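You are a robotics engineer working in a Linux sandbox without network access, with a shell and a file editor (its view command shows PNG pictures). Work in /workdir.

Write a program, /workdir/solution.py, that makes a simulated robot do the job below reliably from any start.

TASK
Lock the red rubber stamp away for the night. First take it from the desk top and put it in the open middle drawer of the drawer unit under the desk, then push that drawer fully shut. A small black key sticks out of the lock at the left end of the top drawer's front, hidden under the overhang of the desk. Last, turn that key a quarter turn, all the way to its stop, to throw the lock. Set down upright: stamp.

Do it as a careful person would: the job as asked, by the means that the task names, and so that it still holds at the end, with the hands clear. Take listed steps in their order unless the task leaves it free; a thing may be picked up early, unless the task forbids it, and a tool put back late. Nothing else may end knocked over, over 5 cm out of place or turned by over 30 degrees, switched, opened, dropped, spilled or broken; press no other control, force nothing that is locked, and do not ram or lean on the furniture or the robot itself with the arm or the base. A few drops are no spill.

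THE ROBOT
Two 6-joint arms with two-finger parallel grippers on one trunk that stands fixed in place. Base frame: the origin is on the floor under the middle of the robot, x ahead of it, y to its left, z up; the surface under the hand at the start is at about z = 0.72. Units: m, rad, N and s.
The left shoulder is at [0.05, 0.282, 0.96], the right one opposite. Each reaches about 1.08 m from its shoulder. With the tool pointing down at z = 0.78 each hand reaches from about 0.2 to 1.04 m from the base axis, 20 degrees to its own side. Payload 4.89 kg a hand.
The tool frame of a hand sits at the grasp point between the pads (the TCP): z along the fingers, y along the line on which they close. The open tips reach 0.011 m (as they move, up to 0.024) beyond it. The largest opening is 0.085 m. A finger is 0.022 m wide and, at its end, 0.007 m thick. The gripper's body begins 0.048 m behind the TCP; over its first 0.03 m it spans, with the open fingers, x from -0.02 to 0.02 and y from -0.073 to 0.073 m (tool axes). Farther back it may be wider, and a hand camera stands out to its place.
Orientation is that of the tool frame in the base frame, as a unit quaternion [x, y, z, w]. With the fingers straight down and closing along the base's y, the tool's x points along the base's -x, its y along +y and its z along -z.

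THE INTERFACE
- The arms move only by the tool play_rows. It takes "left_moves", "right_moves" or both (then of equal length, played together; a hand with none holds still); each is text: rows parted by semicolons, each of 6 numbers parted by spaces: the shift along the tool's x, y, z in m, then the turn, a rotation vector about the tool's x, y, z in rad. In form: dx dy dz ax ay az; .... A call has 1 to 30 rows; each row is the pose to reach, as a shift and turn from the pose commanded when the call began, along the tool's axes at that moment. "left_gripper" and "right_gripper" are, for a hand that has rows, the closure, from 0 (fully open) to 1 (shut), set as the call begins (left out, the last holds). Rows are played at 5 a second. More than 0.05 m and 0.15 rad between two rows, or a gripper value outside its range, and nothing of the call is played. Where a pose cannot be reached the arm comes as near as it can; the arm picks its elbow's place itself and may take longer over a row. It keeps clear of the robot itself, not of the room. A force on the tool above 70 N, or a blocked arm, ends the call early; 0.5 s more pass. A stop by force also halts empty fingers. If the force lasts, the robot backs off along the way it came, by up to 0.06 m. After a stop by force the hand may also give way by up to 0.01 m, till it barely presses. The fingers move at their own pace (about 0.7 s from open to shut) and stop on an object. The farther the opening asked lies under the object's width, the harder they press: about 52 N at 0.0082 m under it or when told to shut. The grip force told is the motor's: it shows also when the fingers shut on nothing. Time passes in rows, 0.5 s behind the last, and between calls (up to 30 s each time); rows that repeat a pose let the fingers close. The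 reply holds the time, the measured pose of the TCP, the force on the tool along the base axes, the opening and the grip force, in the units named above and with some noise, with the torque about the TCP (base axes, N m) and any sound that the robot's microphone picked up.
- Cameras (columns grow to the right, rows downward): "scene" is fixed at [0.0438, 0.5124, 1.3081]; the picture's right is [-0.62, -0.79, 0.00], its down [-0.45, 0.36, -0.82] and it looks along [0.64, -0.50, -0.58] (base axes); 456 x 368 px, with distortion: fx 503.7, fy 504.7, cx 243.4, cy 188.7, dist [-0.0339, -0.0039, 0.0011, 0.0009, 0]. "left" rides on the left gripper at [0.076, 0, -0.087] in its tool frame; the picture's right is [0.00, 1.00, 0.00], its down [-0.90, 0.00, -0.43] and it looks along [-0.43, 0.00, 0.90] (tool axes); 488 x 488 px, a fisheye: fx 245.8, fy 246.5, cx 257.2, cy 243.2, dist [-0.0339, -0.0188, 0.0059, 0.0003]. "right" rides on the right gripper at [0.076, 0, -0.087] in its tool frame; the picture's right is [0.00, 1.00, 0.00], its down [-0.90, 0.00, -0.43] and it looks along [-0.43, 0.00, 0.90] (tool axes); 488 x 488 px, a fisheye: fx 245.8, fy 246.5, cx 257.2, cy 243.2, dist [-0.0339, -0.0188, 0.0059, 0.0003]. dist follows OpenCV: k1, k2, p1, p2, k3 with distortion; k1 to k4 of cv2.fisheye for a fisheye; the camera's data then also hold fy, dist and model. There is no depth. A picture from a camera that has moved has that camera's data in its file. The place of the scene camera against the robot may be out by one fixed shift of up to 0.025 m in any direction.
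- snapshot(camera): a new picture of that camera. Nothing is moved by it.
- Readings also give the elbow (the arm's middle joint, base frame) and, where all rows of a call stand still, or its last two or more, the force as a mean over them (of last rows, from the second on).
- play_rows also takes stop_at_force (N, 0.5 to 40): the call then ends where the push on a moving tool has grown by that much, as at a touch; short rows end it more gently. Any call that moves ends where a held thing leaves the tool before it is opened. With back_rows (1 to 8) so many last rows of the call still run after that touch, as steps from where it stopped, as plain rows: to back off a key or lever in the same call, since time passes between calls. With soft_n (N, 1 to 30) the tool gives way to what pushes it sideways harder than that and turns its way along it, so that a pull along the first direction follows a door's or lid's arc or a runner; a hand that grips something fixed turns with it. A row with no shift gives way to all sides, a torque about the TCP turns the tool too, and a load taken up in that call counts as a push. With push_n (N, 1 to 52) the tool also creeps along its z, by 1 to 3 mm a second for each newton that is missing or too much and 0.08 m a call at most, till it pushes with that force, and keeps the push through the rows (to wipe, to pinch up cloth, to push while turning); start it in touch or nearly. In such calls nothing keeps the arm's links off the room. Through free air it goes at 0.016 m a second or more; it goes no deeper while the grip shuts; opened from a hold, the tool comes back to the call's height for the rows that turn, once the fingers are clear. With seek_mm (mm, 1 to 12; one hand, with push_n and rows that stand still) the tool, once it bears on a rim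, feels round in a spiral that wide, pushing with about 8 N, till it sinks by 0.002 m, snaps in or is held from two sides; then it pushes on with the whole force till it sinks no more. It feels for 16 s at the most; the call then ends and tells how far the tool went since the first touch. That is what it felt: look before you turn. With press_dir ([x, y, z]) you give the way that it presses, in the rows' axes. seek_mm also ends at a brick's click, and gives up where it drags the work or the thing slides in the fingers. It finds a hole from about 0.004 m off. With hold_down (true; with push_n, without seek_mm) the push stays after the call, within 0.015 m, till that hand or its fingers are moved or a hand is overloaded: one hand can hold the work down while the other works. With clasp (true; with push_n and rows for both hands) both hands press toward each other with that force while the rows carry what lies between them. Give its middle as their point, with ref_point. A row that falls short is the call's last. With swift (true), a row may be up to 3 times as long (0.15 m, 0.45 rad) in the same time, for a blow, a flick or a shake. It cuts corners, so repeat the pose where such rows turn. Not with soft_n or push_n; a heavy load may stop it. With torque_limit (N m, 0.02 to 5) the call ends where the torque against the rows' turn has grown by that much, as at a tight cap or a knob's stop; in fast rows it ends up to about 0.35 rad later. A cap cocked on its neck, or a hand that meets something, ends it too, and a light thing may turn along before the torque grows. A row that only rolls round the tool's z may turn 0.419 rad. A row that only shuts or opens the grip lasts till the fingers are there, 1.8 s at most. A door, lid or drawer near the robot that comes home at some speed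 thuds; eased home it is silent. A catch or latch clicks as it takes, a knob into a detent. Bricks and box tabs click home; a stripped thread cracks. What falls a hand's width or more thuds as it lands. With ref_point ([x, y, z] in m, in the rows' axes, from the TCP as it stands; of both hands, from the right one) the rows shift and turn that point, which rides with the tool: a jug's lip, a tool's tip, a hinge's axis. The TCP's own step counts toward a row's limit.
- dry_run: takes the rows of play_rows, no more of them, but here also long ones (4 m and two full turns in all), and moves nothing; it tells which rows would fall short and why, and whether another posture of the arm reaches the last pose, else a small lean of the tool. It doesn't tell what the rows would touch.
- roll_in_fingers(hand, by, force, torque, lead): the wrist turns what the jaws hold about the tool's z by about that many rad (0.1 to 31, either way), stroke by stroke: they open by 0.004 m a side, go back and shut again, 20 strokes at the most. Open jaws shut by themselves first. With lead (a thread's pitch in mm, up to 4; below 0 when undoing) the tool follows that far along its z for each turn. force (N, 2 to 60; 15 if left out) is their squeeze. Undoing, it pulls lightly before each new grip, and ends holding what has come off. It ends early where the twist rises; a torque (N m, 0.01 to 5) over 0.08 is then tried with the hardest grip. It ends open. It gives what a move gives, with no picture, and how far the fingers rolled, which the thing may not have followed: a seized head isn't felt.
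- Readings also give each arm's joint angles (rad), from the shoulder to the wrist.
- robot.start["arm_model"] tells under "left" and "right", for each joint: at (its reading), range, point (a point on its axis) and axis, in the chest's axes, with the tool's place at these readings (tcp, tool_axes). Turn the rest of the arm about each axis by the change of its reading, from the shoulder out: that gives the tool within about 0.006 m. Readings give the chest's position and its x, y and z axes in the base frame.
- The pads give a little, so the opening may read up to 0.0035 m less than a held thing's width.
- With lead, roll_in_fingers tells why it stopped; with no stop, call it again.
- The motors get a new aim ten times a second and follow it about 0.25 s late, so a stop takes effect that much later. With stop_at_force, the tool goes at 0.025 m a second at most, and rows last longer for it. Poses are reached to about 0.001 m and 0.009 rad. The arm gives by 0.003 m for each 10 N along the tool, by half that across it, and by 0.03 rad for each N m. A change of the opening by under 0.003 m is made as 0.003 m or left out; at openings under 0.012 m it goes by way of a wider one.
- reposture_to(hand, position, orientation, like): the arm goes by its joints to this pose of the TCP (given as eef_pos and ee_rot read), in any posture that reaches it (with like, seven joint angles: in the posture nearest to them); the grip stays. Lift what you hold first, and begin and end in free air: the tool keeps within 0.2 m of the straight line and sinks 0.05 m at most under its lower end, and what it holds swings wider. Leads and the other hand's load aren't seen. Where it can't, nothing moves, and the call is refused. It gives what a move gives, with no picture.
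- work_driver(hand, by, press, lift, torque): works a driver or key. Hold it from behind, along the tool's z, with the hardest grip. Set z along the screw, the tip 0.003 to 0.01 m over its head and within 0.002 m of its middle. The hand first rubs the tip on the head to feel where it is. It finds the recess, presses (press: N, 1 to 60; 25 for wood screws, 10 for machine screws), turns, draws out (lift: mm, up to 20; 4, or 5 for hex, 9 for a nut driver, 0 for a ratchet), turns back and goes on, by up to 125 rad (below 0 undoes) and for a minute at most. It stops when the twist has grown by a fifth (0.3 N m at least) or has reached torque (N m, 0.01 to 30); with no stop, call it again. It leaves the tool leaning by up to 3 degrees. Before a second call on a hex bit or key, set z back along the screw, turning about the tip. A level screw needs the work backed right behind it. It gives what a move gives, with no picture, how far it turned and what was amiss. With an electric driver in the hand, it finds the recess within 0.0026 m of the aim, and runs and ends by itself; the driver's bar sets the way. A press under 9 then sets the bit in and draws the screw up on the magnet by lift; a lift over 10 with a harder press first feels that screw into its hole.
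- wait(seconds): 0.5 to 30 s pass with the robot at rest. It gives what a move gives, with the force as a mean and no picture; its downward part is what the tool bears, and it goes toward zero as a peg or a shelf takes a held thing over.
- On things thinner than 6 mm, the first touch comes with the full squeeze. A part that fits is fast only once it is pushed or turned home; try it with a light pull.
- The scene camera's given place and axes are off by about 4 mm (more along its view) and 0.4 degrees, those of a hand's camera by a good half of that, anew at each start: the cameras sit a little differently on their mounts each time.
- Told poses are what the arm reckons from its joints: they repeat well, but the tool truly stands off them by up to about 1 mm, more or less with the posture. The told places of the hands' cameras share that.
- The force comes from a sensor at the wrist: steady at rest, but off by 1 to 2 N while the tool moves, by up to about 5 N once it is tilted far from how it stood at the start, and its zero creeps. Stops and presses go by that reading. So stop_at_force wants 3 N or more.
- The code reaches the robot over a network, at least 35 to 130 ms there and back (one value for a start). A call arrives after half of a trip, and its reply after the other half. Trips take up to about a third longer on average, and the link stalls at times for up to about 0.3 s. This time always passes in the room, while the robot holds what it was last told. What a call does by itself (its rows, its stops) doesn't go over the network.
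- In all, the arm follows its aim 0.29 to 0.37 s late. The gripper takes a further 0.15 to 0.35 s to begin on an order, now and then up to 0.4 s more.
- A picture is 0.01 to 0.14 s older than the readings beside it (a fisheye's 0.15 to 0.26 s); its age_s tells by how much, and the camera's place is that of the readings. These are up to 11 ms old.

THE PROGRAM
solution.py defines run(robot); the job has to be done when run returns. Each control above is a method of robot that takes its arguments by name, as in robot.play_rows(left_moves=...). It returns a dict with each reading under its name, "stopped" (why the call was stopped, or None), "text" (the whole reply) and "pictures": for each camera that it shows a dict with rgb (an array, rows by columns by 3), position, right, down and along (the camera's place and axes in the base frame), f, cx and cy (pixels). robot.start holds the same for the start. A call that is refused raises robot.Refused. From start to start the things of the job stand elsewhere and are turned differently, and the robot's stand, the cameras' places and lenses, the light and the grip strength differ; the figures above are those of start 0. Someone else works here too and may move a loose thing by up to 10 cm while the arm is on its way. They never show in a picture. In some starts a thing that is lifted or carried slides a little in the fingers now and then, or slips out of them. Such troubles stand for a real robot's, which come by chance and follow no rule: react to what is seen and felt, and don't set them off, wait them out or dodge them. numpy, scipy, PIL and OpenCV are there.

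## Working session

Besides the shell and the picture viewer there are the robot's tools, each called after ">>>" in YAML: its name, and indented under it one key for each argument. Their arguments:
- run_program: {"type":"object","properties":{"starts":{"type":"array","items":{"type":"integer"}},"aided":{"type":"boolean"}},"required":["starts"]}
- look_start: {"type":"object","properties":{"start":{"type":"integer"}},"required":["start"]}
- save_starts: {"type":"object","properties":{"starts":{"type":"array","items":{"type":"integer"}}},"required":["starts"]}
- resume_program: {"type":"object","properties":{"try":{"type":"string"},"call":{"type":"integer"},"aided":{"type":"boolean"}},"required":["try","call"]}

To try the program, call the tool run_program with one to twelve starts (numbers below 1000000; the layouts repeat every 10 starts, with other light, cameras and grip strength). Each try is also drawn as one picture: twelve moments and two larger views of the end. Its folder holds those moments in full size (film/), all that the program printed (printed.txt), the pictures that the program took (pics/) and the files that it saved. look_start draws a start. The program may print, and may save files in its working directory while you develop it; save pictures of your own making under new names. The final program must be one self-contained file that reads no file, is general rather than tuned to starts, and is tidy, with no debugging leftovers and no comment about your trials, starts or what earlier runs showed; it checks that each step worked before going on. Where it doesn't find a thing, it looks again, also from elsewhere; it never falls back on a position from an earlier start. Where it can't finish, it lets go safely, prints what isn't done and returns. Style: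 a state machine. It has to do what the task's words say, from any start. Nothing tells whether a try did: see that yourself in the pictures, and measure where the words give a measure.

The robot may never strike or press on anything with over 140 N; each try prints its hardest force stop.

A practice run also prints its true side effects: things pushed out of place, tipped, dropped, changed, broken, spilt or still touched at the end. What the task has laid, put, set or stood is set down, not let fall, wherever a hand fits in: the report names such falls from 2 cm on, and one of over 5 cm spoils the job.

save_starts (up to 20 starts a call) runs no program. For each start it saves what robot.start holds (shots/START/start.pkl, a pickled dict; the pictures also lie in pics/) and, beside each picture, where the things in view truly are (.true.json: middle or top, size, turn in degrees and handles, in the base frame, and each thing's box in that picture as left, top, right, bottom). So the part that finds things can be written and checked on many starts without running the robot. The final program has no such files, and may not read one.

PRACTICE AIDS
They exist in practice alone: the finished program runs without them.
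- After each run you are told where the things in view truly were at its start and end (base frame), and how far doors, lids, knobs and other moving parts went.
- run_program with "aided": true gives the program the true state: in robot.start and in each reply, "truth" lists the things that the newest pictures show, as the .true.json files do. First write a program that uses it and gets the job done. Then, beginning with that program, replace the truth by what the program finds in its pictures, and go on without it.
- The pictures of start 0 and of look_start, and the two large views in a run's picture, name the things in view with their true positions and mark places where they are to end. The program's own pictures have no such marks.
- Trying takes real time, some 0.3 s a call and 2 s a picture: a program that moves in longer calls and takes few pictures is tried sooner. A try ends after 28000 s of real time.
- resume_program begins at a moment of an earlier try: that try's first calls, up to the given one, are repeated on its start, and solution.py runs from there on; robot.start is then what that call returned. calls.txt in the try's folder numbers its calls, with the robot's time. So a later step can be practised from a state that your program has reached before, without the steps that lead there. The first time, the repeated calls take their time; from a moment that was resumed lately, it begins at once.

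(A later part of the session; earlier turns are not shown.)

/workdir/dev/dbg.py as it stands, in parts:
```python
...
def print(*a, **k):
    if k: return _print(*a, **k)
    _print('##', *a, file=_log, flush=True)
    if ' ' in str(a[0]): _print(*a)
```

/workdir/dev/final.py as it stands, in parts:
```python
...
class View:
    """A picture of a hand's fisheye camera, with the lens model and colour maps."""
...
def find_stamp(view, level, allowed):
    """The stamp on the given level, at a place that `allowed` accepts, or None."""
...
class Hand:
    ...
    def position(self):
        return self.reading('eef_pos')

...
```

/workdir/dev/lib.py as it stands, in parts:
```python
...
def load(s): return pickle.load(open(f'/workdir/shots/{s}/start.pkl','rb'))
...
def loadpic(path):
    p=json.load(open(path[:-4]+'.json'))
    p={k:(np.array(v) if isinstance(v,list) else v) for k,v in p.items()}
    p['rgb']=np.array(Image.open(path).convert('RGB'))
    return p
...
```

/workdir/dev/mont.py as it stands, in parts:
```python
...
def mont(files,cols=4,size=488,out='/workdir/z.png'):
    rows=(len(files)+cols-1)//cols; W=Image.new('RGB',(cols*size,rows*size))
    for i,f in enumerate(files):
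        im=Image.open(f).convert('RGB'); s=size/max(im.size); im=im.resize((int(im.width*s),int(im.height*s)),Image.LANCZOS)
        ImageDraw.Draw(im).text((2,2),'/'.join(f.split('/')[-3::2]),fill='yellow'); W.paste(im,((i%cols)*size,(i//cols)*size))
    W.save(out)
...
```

>>> run_program:
  starts: [200,201,202,203,204,205,206,207,208,209,210,211]

```text
start 200: the program ran to its end; ended at 131 s after 57 calls; force stops 0; side effects: none; picture: runs/022_start200/film.png
truly, at the start (base frame, m): paid stamp middle [0.796, 0.066, 0.753], turned -45.0 degrees; inside of the pedestal middle drawer top [0.678, -0.1, 0.367], turned -90.0 degrees; pedestal middle drawer middle [0.658, -0.1, 0.397], slid to 0.34 (shut 0.0, open 0.36); pedestal key middle [0.788, 0.063, 0.517], turned to 0.0 degrees (shut 0.0, open 90.0); inkjet printer power key middle [0.993, -0.262, 0.949], slid to -0.0 (shut 0.0, open 0.002)
truly, at the end (base frame, m): pedestal middle drawer middle [0.998, -0.1, 0.397], slid to -0.0 (shut 0.0, open 0.36); pedestal key middle [0.788, 0.063, 0.517], turned to 90.0 degrees (shut 0.0, open 90.0); pedestal top drawer middle [1.008, -0.1, 0.504], slid to 0.0 (shut 0.0, open 0.36); desk fan vanes middle [0.236, -0.704, 0.825], turned to 0.0 degrees (shut 0.0, open 180.0)
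truly, parts that move: pedestal middle drawer slides from 0 (shut) to 360 (open) mm: 340 at the start, -0 to 340 on the way, -0 at the end; pedestal key turns from 0 (shut) to 90 (open) degrees: 0 at the start, 0 to 90 on the way, 90 at the end; inkjet printer power key slides from 0 (shut) to 2 (open) mm: -0 at the start, -0 to -0 on the way, -0 at the end; desk fan vanes turns from 0 (shut) to 180 (open) degrees: 0 at the start, 0 to 0 on the way, 0 at the end; desk telephone speaker key slides from 0 (shut) to 2 (open) mm: -0 at the start, -0 to -0 on the way, -0 at the end; printer paper cassette slides from 0 (shut) to 300 (open) mm: 0 at the start, 0 to 0 on the way, 0 at the end; pedestal top drawer slides from 0 (shut) to 360 (open) mm: 0 at the start, 0 to 0 on the way, 0 at the end; piglet bin lid turns from 0 (shut) to 62 (open) degrees: -0 at the start, -0 to -0 on the way, -0 at the end
make_room
survey
search_stamp
hover
reach_down
take_hold
lift
carry
set_down
check_stamp
face_drawer
push_drawer
turn_wrist
search_key
aim_at_key
grip_key
turn_key
check_key
withdraw
The stamp is locked away.

start 201: the program ran to its end; ended at 131 s after 57 calls; force stops 0; side effects: none; picture: runs/022_start201/film.png
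truly, at the start (base frame, m): paid stamp middle [0.876, 0.275, 0.753], turned -73.0 degrees; inside of the pedestal middle drawer top [0.678, -0.1, 0.367], turned -90.0 degrees; pedestal middle drawer middle [0.658, -0.1, 0.397], slid to 0.34 (shut 0.0, open 0.36); pedestal key middle [0.788, 0.063, 0.517], turned to 0.0 degrees (shut 0.0, open 90.0); inkjet printer power key middle [0.993, -0.262, 0.949], slid to -0.0 (shut 0.0, open 0.002); printer head cleaning key middle [0.989, -0.392, 0.936], slid to -0.0 (shut 0.0, open 0.002); inkjet printer copy key middle [0.998, -0.392, 0.966], slid to -0.0 (shut 0.0, open 0.002)
truly, at the end (base frame, m): pedestal middle drawer middle [0.998, -0.1, 0.397], slid to -0.0 (shut 0.0, open 0.36); pedestal key middle [0.788, 0.063, 0.517], turned to 90.0 degrees (shut 0.0, open 90.0); pedestal top drawer middle [1.008, -0.1, 0.504], slid to 0.0 (shut 0.0, open 0.36); desk fan vanes middle [0.236, -0.704, 0.825], turned to 0.0 degrees (shut 0.0, open 180.0)
truly, parts that move: pedestal middle drawer slides from 0 (shut) to 360 (open) mm: 340 at the start, -0 to 340 on the way, -0 at the end; pedestal key turns from 0 (shut) to 90 (open) degrees: 0 at the start, 0 to 90 on the way, 90 at the end; inkjet printer power key slides from 0 (shut) to 2 (open) mm: -0 at the start, -0 to -0 on the way, -0 at the end; printer head cleaning key slides from 0 (shut) to 2 (open) mm: -0 at the start, -0 to -0 on the way, -0 at the end; inkjet printer copy key slides from 0 (shut) to 2 (open) mm: -0 at the start, -0 to -0 on the way, -0 at the end; desk telephone speaker key slides from 0 (shut) to 2 (open) mm: -0 at the start, -0 to -0 on the way, -0 at the end; desk telephone hash key slides from 0 (shut) to 2 (open) mm: -0 at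 the start, -0 to -0 on the way, -0 at the end; desk telephone nine key slides from 0 (shut) to 2 (open) mm: -0 at the start, -0 to -0 on the way, -0 at the end
make_room
survey
search_stamp
hover
reach_down
take_hold
lift
carry
set_down
check_stamp
face_drawer
push_drawer
turn_wrist
search_key
aim_at_key
grip_key
turn_key
check_key
withdraw
The stamp is locked away.

start 202: the program ran to its end; ended at 153 s after 78 calls; force stops 0; side effects: none; picture: runs/022_start202/film.png
truly, at the start (base frame, m): paid stamp middle [0.723, 0.263, 0.753], turned -68.0 degrees; inside of the pedestal middle drawer top [0.678, -0.15, 0.367], turned -90.0 degrees; pedestal middle drawer middle [0.658, -0.15, 0.397], slid to 0.34 (shut 0.0, open 0.36); pedestal key middle [0.788, 0.013, 0.517], turned to 0.0 degrees (shut 0.0, open 90.0)
truly, at the end (base frame, m): pedestal middle drawer middle [0.998, -0.15, 0.397], slid to -0.0 (shut 0.0, open 0.36); pedestal key middle [0.788, 0.013, 0.517], turned to 90.0 degrees (shut 0.0, open 90.0); pedestal top drawer middle [1.008, -0.15, 0.504], slid to 0.0 (shut 0.0, open 0.36)
truly, parts that move: pedestal middle drawer slides from 0 (shut) to 360 (open) mm: 340 at the start, -0 to 340 on the way, -0 at the end; pedestal key turns from 0 (shut) to 90 (open) degrees: 0 at the start, 0 to 90 on the way, 90 at the end; desk telephone speaker key slides from 0 (shut) to 2 (open) mm: -0 at the start, -0 to -0 on the way, -0 at the end; inkjet printer power key slides from 0 (shut) to 2 (open) mm: -0 at the start, -0 to -0 on the way, -0 at the end; desk telephone hash key slides from 0 (shut) to 2 (open) mm: -0 at the start, -0 to -0 on the way, -0 at the end; desk telephone zero key slides from 0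 (shut) to 2 (open) mm: -0 at the start, -0 to -0 on the way, -0 at the end; desk telephone nine key slides from 0 (shut) to 2 (open) mm: -0 at the start, -0 to -0 on the way, -0 at the end; desk telephone star key slides from 0 (shut) to 2 (open) mm: -0 at the start, -0 to -0 on the way, -0 at the end
make_room
survey
search_stamp
hover
reach_down
hover
reach_down
take_hold
lift
start_over
hover
reach_down
take_hold
lift
carry
set_down
check_stamp
face_drawer
push_drawer
turn_wrist
search_key
aim_at_key
grip_key
turn_key
check_key
withdraw
The stamp is locked away.

start 203: the program ran to its end; ended at 129 s after 58 calls; force stops 0; side effects: none; picture: runs/022_start203/film.png
truly, at the start (base frame, m): paid stamp middle [0.781, 0.066, 0.753], turned 152.0 degrees; inside of the pedestal middle drawer top [0.628, -0.1, 0.367], turned -90.0 degrees; pedestal middle drawer middle [0.608, -0.1, 0.397], slid to 0.34 (shut 0.0, open 0.36); inkjet printer power key middle [0.943, -0.262, 0.949], slid to -0.0 (shut 0.0, open 0.002); printer paper cassette middle [1.016, -0.232, 0.786], slid to 0.0 (shut 0.0, open 0.3); memo sheet middle [0.975, 0.224, 0.72], its own corners [[0.913, 0.293, 0.72], [0.928, 0.143, 0.72], [1.038, 0.155, 0.721], [1.022, 0.304, 0.72]], 100% lying open; card game box middle [0.982, 0.232, 0.733], turned -81.0 degrees; black tank cap middle [0.999, 0.082, 0.853], turned -90.0 degrees; black ink tank middle [0.999, 0.082, 0.809], turned -90.0 degrees
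truly, at the end (base frame, m): pedestal middle drawer middle [0.948, -0.1, 0.397], slid to -0.0 (shut 0.0, open 0.36); pedestal key middle [0.738, 0.063, 0.517], turned to 90.0 degrees (shut 0.0, open 90.0); pedestal top drawer middle [0.958, -0.1, 0.504], slid to 0.0002 (shut 0.0, open 0.36)
truly, parts that move: pedestal middle drawer slides from 0 (shut) to 360 (open) mm: 340 at the start, -0 to 340 on the way, -0 at the end; inkjet printer power key slides from 0 (shut) to 2 (open) mm: -0 at the start, -0 to -0 on the way, -0 at the end; printer paper cassette slides from 0 (shut) to 300 (open) mm: 0 at the start, 0 to 0 on the way, 0 at the end; desk telephone speaker key slides from 0 (shut) to 2 (open) mm: -0 at the start, -0 to -0 on the way, -0 at the end; pedestal top drawer slides from 0 (shut) to 360 (open) mm: 0 at the start, 0 to 0.2 on the way, 0.2 at the end; piglet bin lid turns from 0 (shut) to 62 (open) degrees: -0 at the start, -0 to -0 on the way, -0 at the end; pedestal bottom drawer slides from 0 (shut) to 360 (open) mm: 0 at the start, 0 to 0 on the way, 0 at the end; pedestal key turns from 0 (shut) to 90 (open) degrees: 0 at the start, 0 to 90 on the way, 90 at the end
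make_room
survey
search_stamp
hover
reach_down
take_hold
lift
carry
set_down
check_stamp
face_drawer
push_drawer
turn_wrist
search_key
aim_at_key
grip_key
turn_key
check_key
withdraw
The stamp is locked away.

start 204: the program ran to its end; ended at 132 s after 57 calls; force stops 0; side effects: none; picture: runs/022_start204/film.png
truly, at the start (base frame, m): paid stamp middle [0.756, 0.123, 0.753], turned 79.0 degrees; inside of the pedestal middle drawer top [0.678, -0.1, 0.367], turned -90.0 degrees; pedestal middle drawer middle [0.658, -0.1, 0.397], slid to 0.34 (shut 0.0, open 0.36); pedestal key middle [0.788, 0.063, 0.517], turned to 0.0 degrees (shut 0.0, open 90.0); inkjet printer power key middle [0.993, -0.262, 0.949], slid to -0.0 (shut 0.0, open 0.002); printer head cleaning key middle [0.989, -0.392, 0.936], slid to -0.0 (shut 0.0, open 0.002)
truly, at the end (base frame, m): pedestal middle drawer middle [0.998, -0.1, 0.397], slid to -0.0 (shut 0.0, open 0.36); pedestal key middle [0.788, 0.063, 0.517], turned to 90.0 degrees (shut 0.0, open 90.0); pedestal top drawer middle [1.008, -0.1, 0.504], slid to -0.0 (shut 0.0, open 0.36); desk fan vanes middle [0.236, -0.704, 0.825], turned to 0.0 degrees (shut 0.0, open 180.0)
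truly, parts that move: pedestal middle drawer slides from 0 (shut) to 360 (open) mm: 340 at the start, -0 to 340 on the way, -0 at the end; pedestal key turns from 0 (shut) to 90 (open) degrees: 0 at the start, 0 to 90 on the way, 90 at the end; inkjet printer power key slides from 0 (shut) to 2 (open) mm: -0 at the start, -0 to -0 on the way, -0 at the end; printer head cleaning key slides from 0 (shut) to 2 (open) mm: -0 at the start, -0 to -0 on the way, -0 at the end; desk telephone speaker key slides from 0 (shut) to 2 (open) mm: -0 at the start, -0 to -0 on the way, -0 at the end; desk telephone hash key slides from 0 (shut) to 2 (open) mm: -0 at the start, -0 to -0 on the way, -0 at the end; desk telephone nine key slides from 0 (shut) to 2 (open) mm: -0 at the start, -0 to -0 on the way, -0 at the end; desk telephone redial key slides from 0 (shut) to 2 (open) mm: -0 at the start, -0 to -0 on the way, -0 at the end
make_room
survey
search_stamp
hover
reach_down
take_hold
lift
carry
set_down
check_stamp
face_drawer
push_drawer
turn_wrist
search_key
aim_at_key
grip_key
turn_key
check_key
withdraw
The stamp is locked away.

start 205: the program ran to its end; ended at 135 s after 57 calls; force stops 0; side effects: none; picture: runs/022_start205/film.png
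truly, at the start (base frame, m): paid stamp middle [0.638, 0.173, 0.753], turned 57.0 degrees; inside of the pedestal middle drawer top [0.628, -0.15, 0.367], turned -90.0 degrees; pedestal middle drawer middle [0.608, -0.15, 0.397], slid to 0.34 (shut 0.0, open 0.36); pedestal key middle [0.738, 0.013, 0.517], turned to 0.0 degrees (shut 0.0, open 90.0); inkjet printer power key middle [0.943, -0.312, 0.949], slid to -0.0 (shut 0.0, open 0.002); printer head cleaning key middle [0.939, -0.442, 0.936], slid to -0.0 (shut 0.0, open 0.002); printer paper cassette middle [1.016, -0.282, 0.786], slid to 0.0 (shut 0.0, open 0.3)
truly, at the end (base frame, m): pedestal middle drawer middle [0.948, -0.15, 0.397], slid to -0.0 (shut 0.0, open 0.36); pedestal key middle [0.738, 0.013, 0.517], turned to 90.0 degrees (shut 0.0, open 90.0); pedestal top drawer middle [0.958, -0.15, 0.504], slid to 0.0 (shut 0.0, open 0.36); printer head cleaning key middle [0.939, -0.442, 0.936], slid to -0.0 (shut 0.0, open 0.002); inkjet printer copy key middle [0.948, -0.442, 0.966], slid to -0.0 (shut 0.0, open 0.002)
truly, parts that move: pedestal middle drawer slides from 0 (shut) to 360 (open) mm: 340 at the start, -0 to 340 on the way, -0 at the end; pedestal key turns from 0 (shut) to 90 (open) degrees: 0 at the start, 0 to 90 on the way, 90 at the end; inkjet printer power key slides from 0 (shut) to 2 (open) mm: -0 at the start, -0 to -0 on the way, -0 at the end; printer head cleaning key slides from 0 (shut) to 2 (open) mm: -0 at the start, -0 to -0 on the way, -0 at the end; printer paper cassette slides from 0 (shut) to 300 (open) mm: 0 at the start, 0 to 0 on the way, 0 at the end; desk telephone speaker key slides from 0 (shut) to 2 (open) mm: -0 at the start, -0 to -0 on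 the way, -0 at the end; desk telephone hash key slides from 0 (shut) to 2 (open) mm: -0 at the start, -0 to -0 on the way, -0 at the end; desk telephone zero key slides from 0 (shut) to 2 (open) mm: -0 at the start, -0 to -0 on the way, -0 at the end
make_room
survey
search_stamp
hover
reach_down
take_hold
lift
carry
set_down
check_stamp
face_drawer
push_drawer
turn_wrist
search_key
aim_at_key
grip_key
turn_key
check_key
withdraw
The stamp is locked away.

start 206: the program ran to its end; ended at 136 s after 62 calls; force stops 0; side effects: none; picture: runs/022_start206/film.png
truly, at the start (base frame, m): paid stamp middle [0.629, -0.01, 0.753], turned -163.0 degrees; inside of the pedestal middle drawer top [0.578, -0.1, 0.367], turned -90.0 degrees; pedestal middle drawer middle [0.558, -0.1, 0.397], slid to 0.34 (shut 0.0, open 0.36); pedestal key middle [0.688, 0.063, 0.517], turned to 0.0 degrees (shut 0.0, open 90.0); black tank cap middle [0.949, 0.082, 0.853], turned -90.0 degrees; card game box middle [0.932, 0.232, 0.733], turned -81.0 degrees; memo sheet middle [0.925, 0.224, 0.72], its own corners [[0.862, 0.293, 0.72], [0.878, 0.144, 0.72], [0.988, 0.155, 0.721], [0.972, 0.304, 0.72]], 100% lying open; black ink tank middle [0.949, 0.082, 0.809], turned -90.0 degrees; yellow ink tank middle [0.993, 0.082, 0.809], turned -90.0 degrees; inkjet printer power key middle [0.893, -0.262, 0.949], slid to -0.0 (shut 0.0, open 0.002); printer head cleaning key middle [0.889, -0.392, 0.936], slid to -0.0 (shut 0.0, open 0.002); desk telephone speaker key middle [0.952, 0.409, 0.757], slid to -0.0 (shut 0.0, open 0.002); frilled cloth trim middle [0.926, 0.437, 0.732]; desk telephone hash key middle [0.948, 0.436, 0.755], slid to -0.0 (shut 0.0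, open 0.002); ink tank block middle [1.015, 0.082, 0.801], turned -90.0 degrees; desk telephone nine key middle [0.965, 0.436, 0.762], slid to -0.0 (shut 0.0, open 0.002)
truly, at the end (base frame, m): pedestal middle drawer middle [0.898, -0.1, 0.397], slid to -0.0 (shut 0.0, open 0.36); pedestal key middle [0.688, 0.063, 0.517], turned to 90.0 degrees (shut 0.0, open 90.0); printer head cleaning key middle [0.889, -0.392, 0.936], slid to -0.0 (shut 0.0, open 0.002); pedestal top drawer middle [0.908, -0.1, 0.504], slid to 0.0001 (shut 0.0, open 0.36)
truly, parts that move: pedestal middle drawer slides from 0 (shut) to 360 (open) mm: 340 at the start, -0 to 340 on the way, -0 at the end; pedestal key turns from 0 (shut) to 90 (open) degrees: 0 at the start, 0 to 90 on the way, 90 at the end; inkjet printer power key slides from 0 (shut) to 2 (open) mm: -0 at the start, -0 to -0 on the way, -0 at the end; printer head cleaning key slides from 0 (shut) to 2 (open) mm: -0 at the start, -0 to -0 on the way, -0 at the end; desk telephone speaker key slides from 0 (shut) to 2 (open) mm: -0 at the start, -0 to -0 on the way, -0 at the end; desk telephone hash key slides from 0 (shut) to 2 (open) mm: -0 at the start, -0 to -0 on the way, -0 at the end; desk telephone nine key slides from 0 (shut) to 2 (open) mm: -0 at the start, -0 to -0 on the way, -0 at the end; desk telephone zero key slides from 0 (shut) to 2 (open) mm: -0 at the start, -0 to -0 on the way, -0 at the end
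make_room
survey
search_stamp
hover
reach_down
hover
reach_down
take_hold
lift
carry
set_down
check_stamp
face_drawer
push_drawer
turn_wrist
search_key
aim_at_key
grip_key
turn_key
check_key
withdraw
The stamp is locked away.

start 207: the program ran to its end; ended at 126 s after 57 calls; force stops 0; side effects: none; picture: runs/022_start207/film.png
truly, at the start (base frame, m): paid stamp middle [0.754, -0.02, 0.753], turned -16.0 degrees; inside of the pedestal middle drawer top [0.678, -0.15, 0.367], turned -90.0 degrees; pedestal middle drawer middle [0.658, -0.15, 0.397], slid to 0.34 (shut 0.0, open 0.36); pedestal key middle [0.788, 0.013, 0.517], turned to 0.0 degrees (shut 0.0, open 90.0); printer head cleaning key middle [0.989, -0.442, 0.936], slid to -0.0 (shut 0.0, open 0.002); inkjet printer power key middle [0.993, -0.312, 0.949], slid to -0.0 (shut 0.0, open 0.002); inkjet printer copy key middle [0.998, -0.442, 0.966], slid to -0.0 (shut 0.0, open 0.002)
truly, at the end (base frame, m): pedestal middle drawer middle [0.998, -0.15, 0.397], slid to -0.0 (shut 0.0, open 0.36); pedestal key middle [0.788, 0.013, 0.517], turned to 90.0 degrees (shut 0.0, open 90.0); pedestal top drawer middle [1.008, -0.15, 0.504], slid to 0.0001 (shut 0.0, open 0.36)
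truly, parts that move: pedestal middle drawer slides from 0 (shut) to 360 (open) mm: 340 at the start, -0 to 340 on the way, -0 at the end; pedestal key turns from 0 (shut) to 90 (open) degrees: 0 at the start, 0 to 90 on the way, 90 at the end; printer head cleaning key slides from 0 (shut) to 2 (open) mm: -0 at the start, -0 to -0 on the way, -0 at the end; inkjet printer power key slides from 0 (shut) to 2 (open) mm: -0 at the start, -0 to -0 on the way, -0 at the end; inkjet printer copy key slides from 0 (shut) to 2 (open) mm: -0 at the start, -0 to -0 on the way, -0 at the end; desk telephone speaker key slides from 0 (shut) to 2 (open) mm: -0 at the start, -0 to -0 on the way, -0 at the end; printer paper cassette slides from 0 (shut) to 300 (open) mm: 0 at the start, 0 to 0 on the way, 0 at the end; pedestal top drawer slides from 0 (shut) to 360 (open) mm: 0 at the start, 0 to 0.1 on the way, 0.1 at the end
make_room
survey
search_stamp
hover
reach_down
take_hold
lift
carry
set_down
check_stamp
face_drawer
push_drawer
turn_wrist
search_key
aim_at_key
grip_key
turn_key
check_key
withdraw
The stamp is locked away.

start 208: the program ran to its end; ended at 126 s after 57 calls; force stops 0; side effects: none; picture: runs/022_start208/film.png
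truly, at the start (base frame, m): paid stamp middle [0.63, -0.139, 0.753], turned 41.0 degrees; inside of the pedestal middle drawer top [0.578, -0.2, 0.367], turned -90.0 degrees; pedestal middle drawer middle [0.558, -0.2, 0.397], slid to 0.34 (shut 0.0, open 0.36); pedestal key middle [0.688, -0.037, 0.517], turned to 0.0 degrees (shut 0.0, open 90.0); printer head cleaning key middle [0.889, -0.492, 0.936], slid to -0.0 (shut 0.0, open 0.002); inkjet printer copy key middle [0.898, -0.492, 0.966], slid to -0.0 (shut 0.0, open 0.002); inkjet printer power key middle [0.893, -0.362, 0.949], slid to -0.0 (shut 0.0, open 0.002); black tank cap middle [0.949, -0.018, 0.853], turned -90.0 degrees; memo sheet middle [0.925, 0.124, 0.72], its own corners [[0.863, 0.193, 0.72], [0.878, 0.043, 0.72], [0.988, 0.055, 0.721], [0.972, 0.204, 0.72]], 100% lying open; card game box middle [0.932, 0.132, 0.733], turned -81.0 degrees; black ink tank middle [0.949, -0.018, 0.809], turned -90.0 degrees; printer paper cassette middle [0.966, -0.332, 0.786], slid to 0.0 (shut 0.0, open 0.3)
truly, at the end (base frame, m): pedestal middle drawer middle [0.898, -0.2, 0.397], slid to -0.0 (shut 0.0, open 0.36); pedestal key middle [0.688, -0.037, 0.517], turned to 90.0 degrees (shut 0.0, open 90.0); inkjet printer power key middle [0.893, -0.362, 0.949], slid to -0.0 (shut 0.0, open 0.002); printer head cleaning key middle [0.889, -0.492, 0.936], slid to -0.0 (shut 0.0, open 0.002); inkjet printer copy key middle [0.898, -0.492, 0.966], slid to -0.0 (shut 0.0, open 0.002); pedestal top drawer middle [0.908, -0.2, 0.504], slid to 0.0001 (shut 0.0, open 0.36)
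truly, parts that move: pedestal middle drawer slides from 0 (shut) to 360 (open) mm: 340 at the start, -0 to 340 on the way, -0 at the end; pedestal key turns from 0 (shut) to 90 (open) degrees: 0 at the start, 0 to 90 on the way, 90 at the end; printer head cleaning key slides from 0 (shut) to 2 (open) mm: -0 at the start, -0 to -0 on the way, -0 at the end; inkjet printer copy key slides from 0 (shut) to 2 (open) mm: -0 at the start, -0 to -0 on the way, -0 at the end; inkjet printer power key slides from 0 (shut) to 2 (open) mm: -0 at the start, -0 to -0 on the way, -0 at the end; printer paper cassette slides from 0 (shut) to 300 (open) mm: 0 at the start, 0 to 0 on the way, 0 at the end; desk telephone speaker key slides from 0 (shut) to 2 (open) mm: -0 at the start, -0 to -0 on the way, -0 at the end; pedestal top drawer slides from 0 (shut) to 360 (open) mm: 0 at the start, 0 to 0.1 on the way, 0.1 at the end
make_room
survey
search_stamp
hover
reach_down
take_hold
lift
carry
set_down
check_stamp
face_drawer
push_drawer
turn_wrist
search_key
aim_at_key
grip_key
turn_key
check_key
withdraw
The stamp is locked away.

start 209: the program ran to its end; ended at 135 s after 65 calls; force stops 0; side effects: none; picture: runs/022_start209/film.png
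truly, at the start (base frame, m): paid stamp middle [0.617, 0.118, 0.753], turned 67.0 degrees; inside of the pedestal middle drawer top [0.628, -0.1, 0.367], turned -90.0 degrees; pedestal middle drawer middle [0.608, -0.1, 0.397], slid to 0.34 (shut 0.0, open 0.36); pedestal key middle [0.738, 0.063, 0.517], turned to 0.0 degrees (shut 0.0, open 90.0); printer head cleaning key middle [0.939, -0.392, 0.936], slid to -0.0 (shut 0.0, open 0.002); inkjet printer copy key middle [0.948, -0.392, 0.966], slid to -0.0 (shut 0.0, open 0.002); inkjet printer power key middle [0.943, -0.262, 0.949], slid to -0.0 (shut 0.0, open 0.002); frilled cloth trim middle [0.976, 0.437, 0.732]; desk telephone speaker key middle [1.002, 0.409, 0.757], slid to -0.0 (shut 0.0, open 0.002); desk telephone hash key middle [0.998, 0.436, 0.755], slid to -0.0 (shut 0.0, open 0.002); card game box middle [0.982, 0.232, 0.733], turned -81.0 degrees; desk telephone zero key middle [0.998, 0.456, 0.755], slid to -0.0 (shut 0.0, open 0.002); memo sheet middle [0.975, 0.224, 0.72], its own corners [[0.913, 0.293, 0.72], [0.928, 0.143, 0.72], [1.038, 0.155, 0.721], [1.022, 0.304, 0.72]], 100% lying open; desk telephone nine key middle [1.015, 0.436, 0.762], slid to -0.0 (shut 0.0, open 0.002); desk telephone star key middle [0.998, 0.476, 0.755], slid to -0.0 (shut 0.0, open 0.002); desk telephone eight key middle [1.015, 0.456, 0.762], slid to -0.0 (shut 0.0, open 0.002)
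truly, at the end (base frame, m): pedestal middle drawer middle [0.948, -0.1, 0.397], slid to -0.0 (shut 0.0, open 0.36); pedestal key middle [0.738, 0.063, 0.517], turned to 90.0 degrees (shut 0.0, open 90.0); pedestal top drawer middle [0.958, -0.1, 0.504], slid to 0.0 (shut 0.0, open 0.36); printer head cleaning key middle [0.939, -0.392, 0.936], slid to -0.0 (shut 0.0, open 0.002); inkjet printer copy key middle [0.948, -0.392, 0.966], slid to -0.0 (shut 0.0, open 0.002)
truly, parts that move: pedestal middle drawer slides from 0 (shut) to 360 (open) mm: 340 at the start, -0 to 340 on the way, -0 at the end; pedestal key turns from 0 (shut) to 90 (open) degrees: 0 at the start, 0 to 90 on the way, 90 at the end; printer head cleaning key slides from 0 (shut) to 2 (open) mm: -0 at the start, -0 to -0 on the way, -0 at the end; inkjet printer copy key slides from 0 (shut) to 2 (open) mm: -0 at the start, -0 to -0 on the way, -0 at the end; inkjet printer power key slides from 0 (shut) to 2 (open) mm: -0 at the start, -0 to -0 on the way, -0 at the end; desk telephone speaker key slides from 0 (shut) to 2 (open) mm: -0 at the start, -0 to -0 on the way, -0 at the end; desk telephone hash key slides from 0 (shut) to 2 (open) mm: -0 at the start, -0 to -0 on the way, -0 at the end; desk telephone zero key slides from 0 (shut) to 2 (open) mm: -0 at the start, -0 to -0 on the way, -0 at the end
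make_room
survey
search_stamp
hover
reach_down
hover
hover
reach_down
take_hold
lift
carry
set_down
check_stamp
face_drawer
push_drawer
turn_wrist
search_key
aim_at_key
grip_key
turn_key
check_key
withdraw
The stamp is locked away.

start 210: the program ran to its end; ended at 128 s after 57 calls; force stops 0; side effects: none; picture: runs/022_start210/film.png
truly, at the start (base frame, m): paid stamp middle [0.796, 0.066, 0.753], turned -45.0 degrees; inside of the pedestal middle drawer top [0.678, -0.1, 0.367], turned -90.0 degrees; pedestal middle drawer middle [0.658, -0.1, 0.397], slid to 0.34 (shut 0.0, open 0.36); pedestal key middle [0.788, 0.063, 0.517], turned to 0.0 degrees (shut 0.0, open 90.0); inkjet printer power key middle [0.993, -0.262, 0.949], slid to -0.0 (shut 0.0, open 0.002); printer head cleaning key middle [0.989, -0.392, 0.936], slid to -0.0 (shut 0.0, open 0.002); inkjet printer copy key middle [0.998, -0.392, 0.966], slid to -0.0 (shut 0.0, open 0.002); printer paper cassette middle [1.066, -0.232, 0.786], slid to 0.0 (shut 0.0, open 0.3); frilled cloth trim middle [1.026, 0.437, 0.732]; desk telephone speaker key middle [1.052, 0.409, 0.757], slid to -0.0 (shut 0.0, open 0.002); desk telephone hash key middle [1.048, 0.436, 0.755], slid to -0.0 (shut 0.0, open 0.002); card game box middle [1.032, 0.232, 0.733], turned -81.0 degrees
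truly, at the end (base frame, m): pedestal middle drawer middle [0.998, -0.1, 0.397], slid to -0.0 (shut 0.0, open 0.36); pedestal key middle [0.788, 0.063, 0.517], turned to 90.0 degrees (shut 0.0, open 90.0); pedestal top drawer middle [1.008, -0.1, 0.504], slid to 0.0001 (shut 0.0, open 0.36); desk fan vanes middle [0.236, -0.704, 0.825], turned to 0.0 degrees (shut 0.0, open 180.0)
truly, parts that move: pedestal middle drawer slides from 0 (shut) to 360 (open) mm: 340 at the start, -0 to 340 on the way, -0 at the end; pedestal key turns from 0 (shut) to 90 (open) degrees: 0 at the start, 0 to 90 on the way, 90 at the end; inkjet printer power key slides from 0 (shut) to 2 (open) mm: -0 at the start, -0 to -0 on the way, -0 at the end; printer head cleaning key slides from 0 (shut) to 2 (open) mm: -0 at the start, -0 to -0 on the way, -0 at the end; inkjet printer copy key slides from 0 (shut) to 2 (open) mm: -0 at the start, -0 to -0 on the way, -0 at the end; printer paper cassette slides from 0 (shut) to 300 (open) mm: 0 at the start, 0 to 0 on the way, 0 at the end; desk telephone speaker key slides from 0 (shut) to 2 (open) mm: -0 at the start, -0 to -0 on the way, -0 at the end; desk telephone hash key slides from 0 (shut) to 2 (open) mm: -0 at the start, -0 to -0 on the way, -0 at the end
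make_room
survey
search_stamp
hover
reach_down
take_hold
lift
carry
set_down
check_stamp
face_drawer
push_drawer
turn_wrist
search_key
aim_at_key
grip_key
turn_key
check_key
withdraw
The stamp is locked away.

start 211: the program ran to its end; ended at 134 s after 57 calls; force stops 0; side effects: none; picture: runs/022_start211/film.png
truly, at the start (base frame, m): paid stamp middle [0.876, 0.275, 0.753], turned -73.0 degrees; inside of the pedestal middle drawer top [0.678, -0.1, 0.367], turned -90.0 degrees; pedestal middle drawer middle [0.658, -0.1, 0.397], slid to 0.34 (shut 0.0, open 0.36); pedestal key middle [0.788, 0.063, 0.517], turned to 0.0 degrees (shut 0.0, open 90.0); inkjet printer power key middle [0.993, -0.262, 0.949], slid to -0.0 (shut 0.0, open 0.002); computer mouse middle [0.935, 0.617, 0.739], turned -28.0 degrees; printer head cleaning key middle [0.989, -0.392, 0.936], slid to -0.0 (shut 0.0, open 0.002)
truly, at the end (base frame, m): pedestal middle drawer middle [0.998, -0.1, 0.397], slid to -0.0 (shut 0.0, open 0.36); pedestal key middle [0.788, 0.063, 0.517], turned to 90.0 degrees (shut 0.0, open 90.0); pedestal top drawer middle [1.008, -0.1, 0.504], slid to -0.0 (shut 0.0, open 0.36); desk fan vanes middle [0.236, -0.704, 0.825], turned to 0.0 degrees (shut 0.0, open 180.0)
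truly, parts that move: pedestal middle drawer slides from 0 (shut) to 360 (open) mm: 340 at the start, -0 to 340 on the way, -0 at the end; pedestal key turns from 0 (shut) to 90 (open) degrees: 0 at the start, 0 to 90 on the way, 90 at the end; inkjet printer power key slides from 0 (shut) to 2 (open) mm: -0 at the start, -0 to -0 on the way, -0 at the end; printer head cleaning key slides from 0 (shut) to 2 (open) mm: -0 at the start, -0 to -0 on the way, -0 at the end; desk telephone speaker key slides from 0 (shut) to 2 (open) mm: -0 at the start, -0 to -0 on the way, -0 at the end; desk telephone hash key slides from 0 (shut) to 2 (open) mm: -0 at the start, -0 to -0 on the way, -0 at the end; desk telephone zero key slides from 0 (shut) to 2 (open) mm: -0 at the start, -0 to -0 on the way, -0 at the end; desk telephone six key slides from 0 (shut) to 2 (open) mm: -0 at the start, -0 to -0 on the way, -0 at the end
make_room
survey
search_stamp
hover
reach_down
take_hold
lift
carry
set_down
check_stamp
face_drawer
push_drawer
turn_wrist
search_key
aim_at_key
grip_key
turn_key
check_key
withdraw
The stamp is locked away.
```

```bash
cd /workdir && python3 - <<'EOF'
import glob,json,sys
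sys.path.insert(0,'dev'); from mont import mont
from lib import loadpic
import final as F, numpy as np
fs=[]
for d in sorted(glob.glob('runs/022_start*')):
    c=[f for f in sorted(glob.glob(d+'/pics/*left.png')) if (lambda j: j['position'][2]<.65 and j['along'][2]<-.8)(json.load(open(f[:-4]+'.json')))]
    fs.append(c[-1])
mont(fs,6,290,'/workdir/z.png')
rows=[]
for n in (202,206,209):
    c=[f for f in sorted(glob.glob(f'runs/022_start{n}/pics/*left.png'))[3:] if json.load(open(f[:-4]+'.json'))['position'][2]>.8]
    for f in c:
        v=F.View(loadpic(f)); S=F.find_stamp(v,.72,lambda p:np.linalg.norm(p[:2]-v.position[:2])<.4)
        print(n,f[-12:-9],'tcp z %.3f'%(v.position[2]-.087),S and (S.foot[:2].round(3),bool(S.upright),round(float(S.fit),2)))
    if n==202: rows=c[-12:]
mont(rows,6,290,'/workdir/z2.png')
EOF
```

```text
202 009 tcp z 0.930 (array([0.725, 0.26 ]), True, 0.85)
202 012 tcp z 0.871 (array([0.725, 0.261]), True, 0.92)
202 014 tcp z 0.820 (array([0.674, 0.186]), True, 0.9)
202 018 tcp z 0.870 (array([0.676, 0.187]), True, 0.93)
202 020 tcp z 0.820 (array([0.676, 0.187]), True, 0.91)
202 023 tcp z 0.778 (array([0.675, 0.187]), True, 0.85)
202 025 tcp z 0.778 (array([0.675, 0.186]), True, 0.76)
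202 027 tcp z 0.798 (array([ 0.594, -0.026]), False, 0.81)
202 030 tcp z 0.797 (array([ 0.722, -0.075]), True, 0.83)
202 035 tcp z 0.871 (array([ 0.718, -0.07 ]), True, 0.92)
202 037 tcp z 0.870 (array([ 0.718, -0.069]), True, 0.93)
202 039 tcp z 0.821 (array([ 0.719, -0.069]), True, 0.92)
202 042 tcp z 0.777 (array([ 0.718, -0.069]), True, 0.86)
202 044 tcp z 0.778 (array([ 0.718, -0.071]), True, 0.77)
202 046 tcp z 0.797 (array([ 0.727, -0.07 ]), True, 0.78)
202 048 tcp z 0.797 (array([ 0.728, -0.068]), True, 0.78)
206 009 tcp z 0.931 (array([ 0.628, -0.009]), True, 0.87)
206 012 tcp z 0.870 (array([ 0.628, -0.009]), True, 0.92)
206 014 tcp z 0.821 (array([0.629, 0.046]), True, 0.88)
206 018 tcp z 0.870 (array([0.629, 0.046]), True, 0.92)
206 020 tcp z 0.820 (array([0.629, 0.047]), True, 0.93)
206 023 tcp z 0.778 (array([0.628, 0.046]), True, 0.9)
206 025 tcp z 0.778 (array([0.629, 0.047]), True, 0.86)
206 027 tcp z 0.797 (array([0.64 , 0.048]), True, 0.84)
206 030 tcp z 0.798 (array([ 0.626, -0.016]), True, 0.83)
209 011 tcp z 0.930 (array([ 0.566, -0.174]), False, 0.64)
209 013 tcp z 0.871 (array([0.615, 0.119]), True, 0.94)
209 016 tcp z 0.821 (array([0.631, 0.053]), False, 0.89)
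209 019 tcp z 0.871 (array([0.645, 0.047]), True, 0.9)
209 022 tcp z 0.870 (array([0.645, 0.046]), True, 0.94)
209 024 tcp z 0.820 (array([0.645, 0.047]), True, 0.93)
209 027 tcp z 0.778 (array([0.645, 0.047]), True, 0.92)
209 029 tcp z 0.778 (array([0.645, 0.048]), True, 0.79)
209 031 tcp z 0.798 (array([0.638, 0.05 ]), False, 0.76)
209 034 tcp z 0.797 (array([ 0.659, -0.014]), False, 0.76)
```

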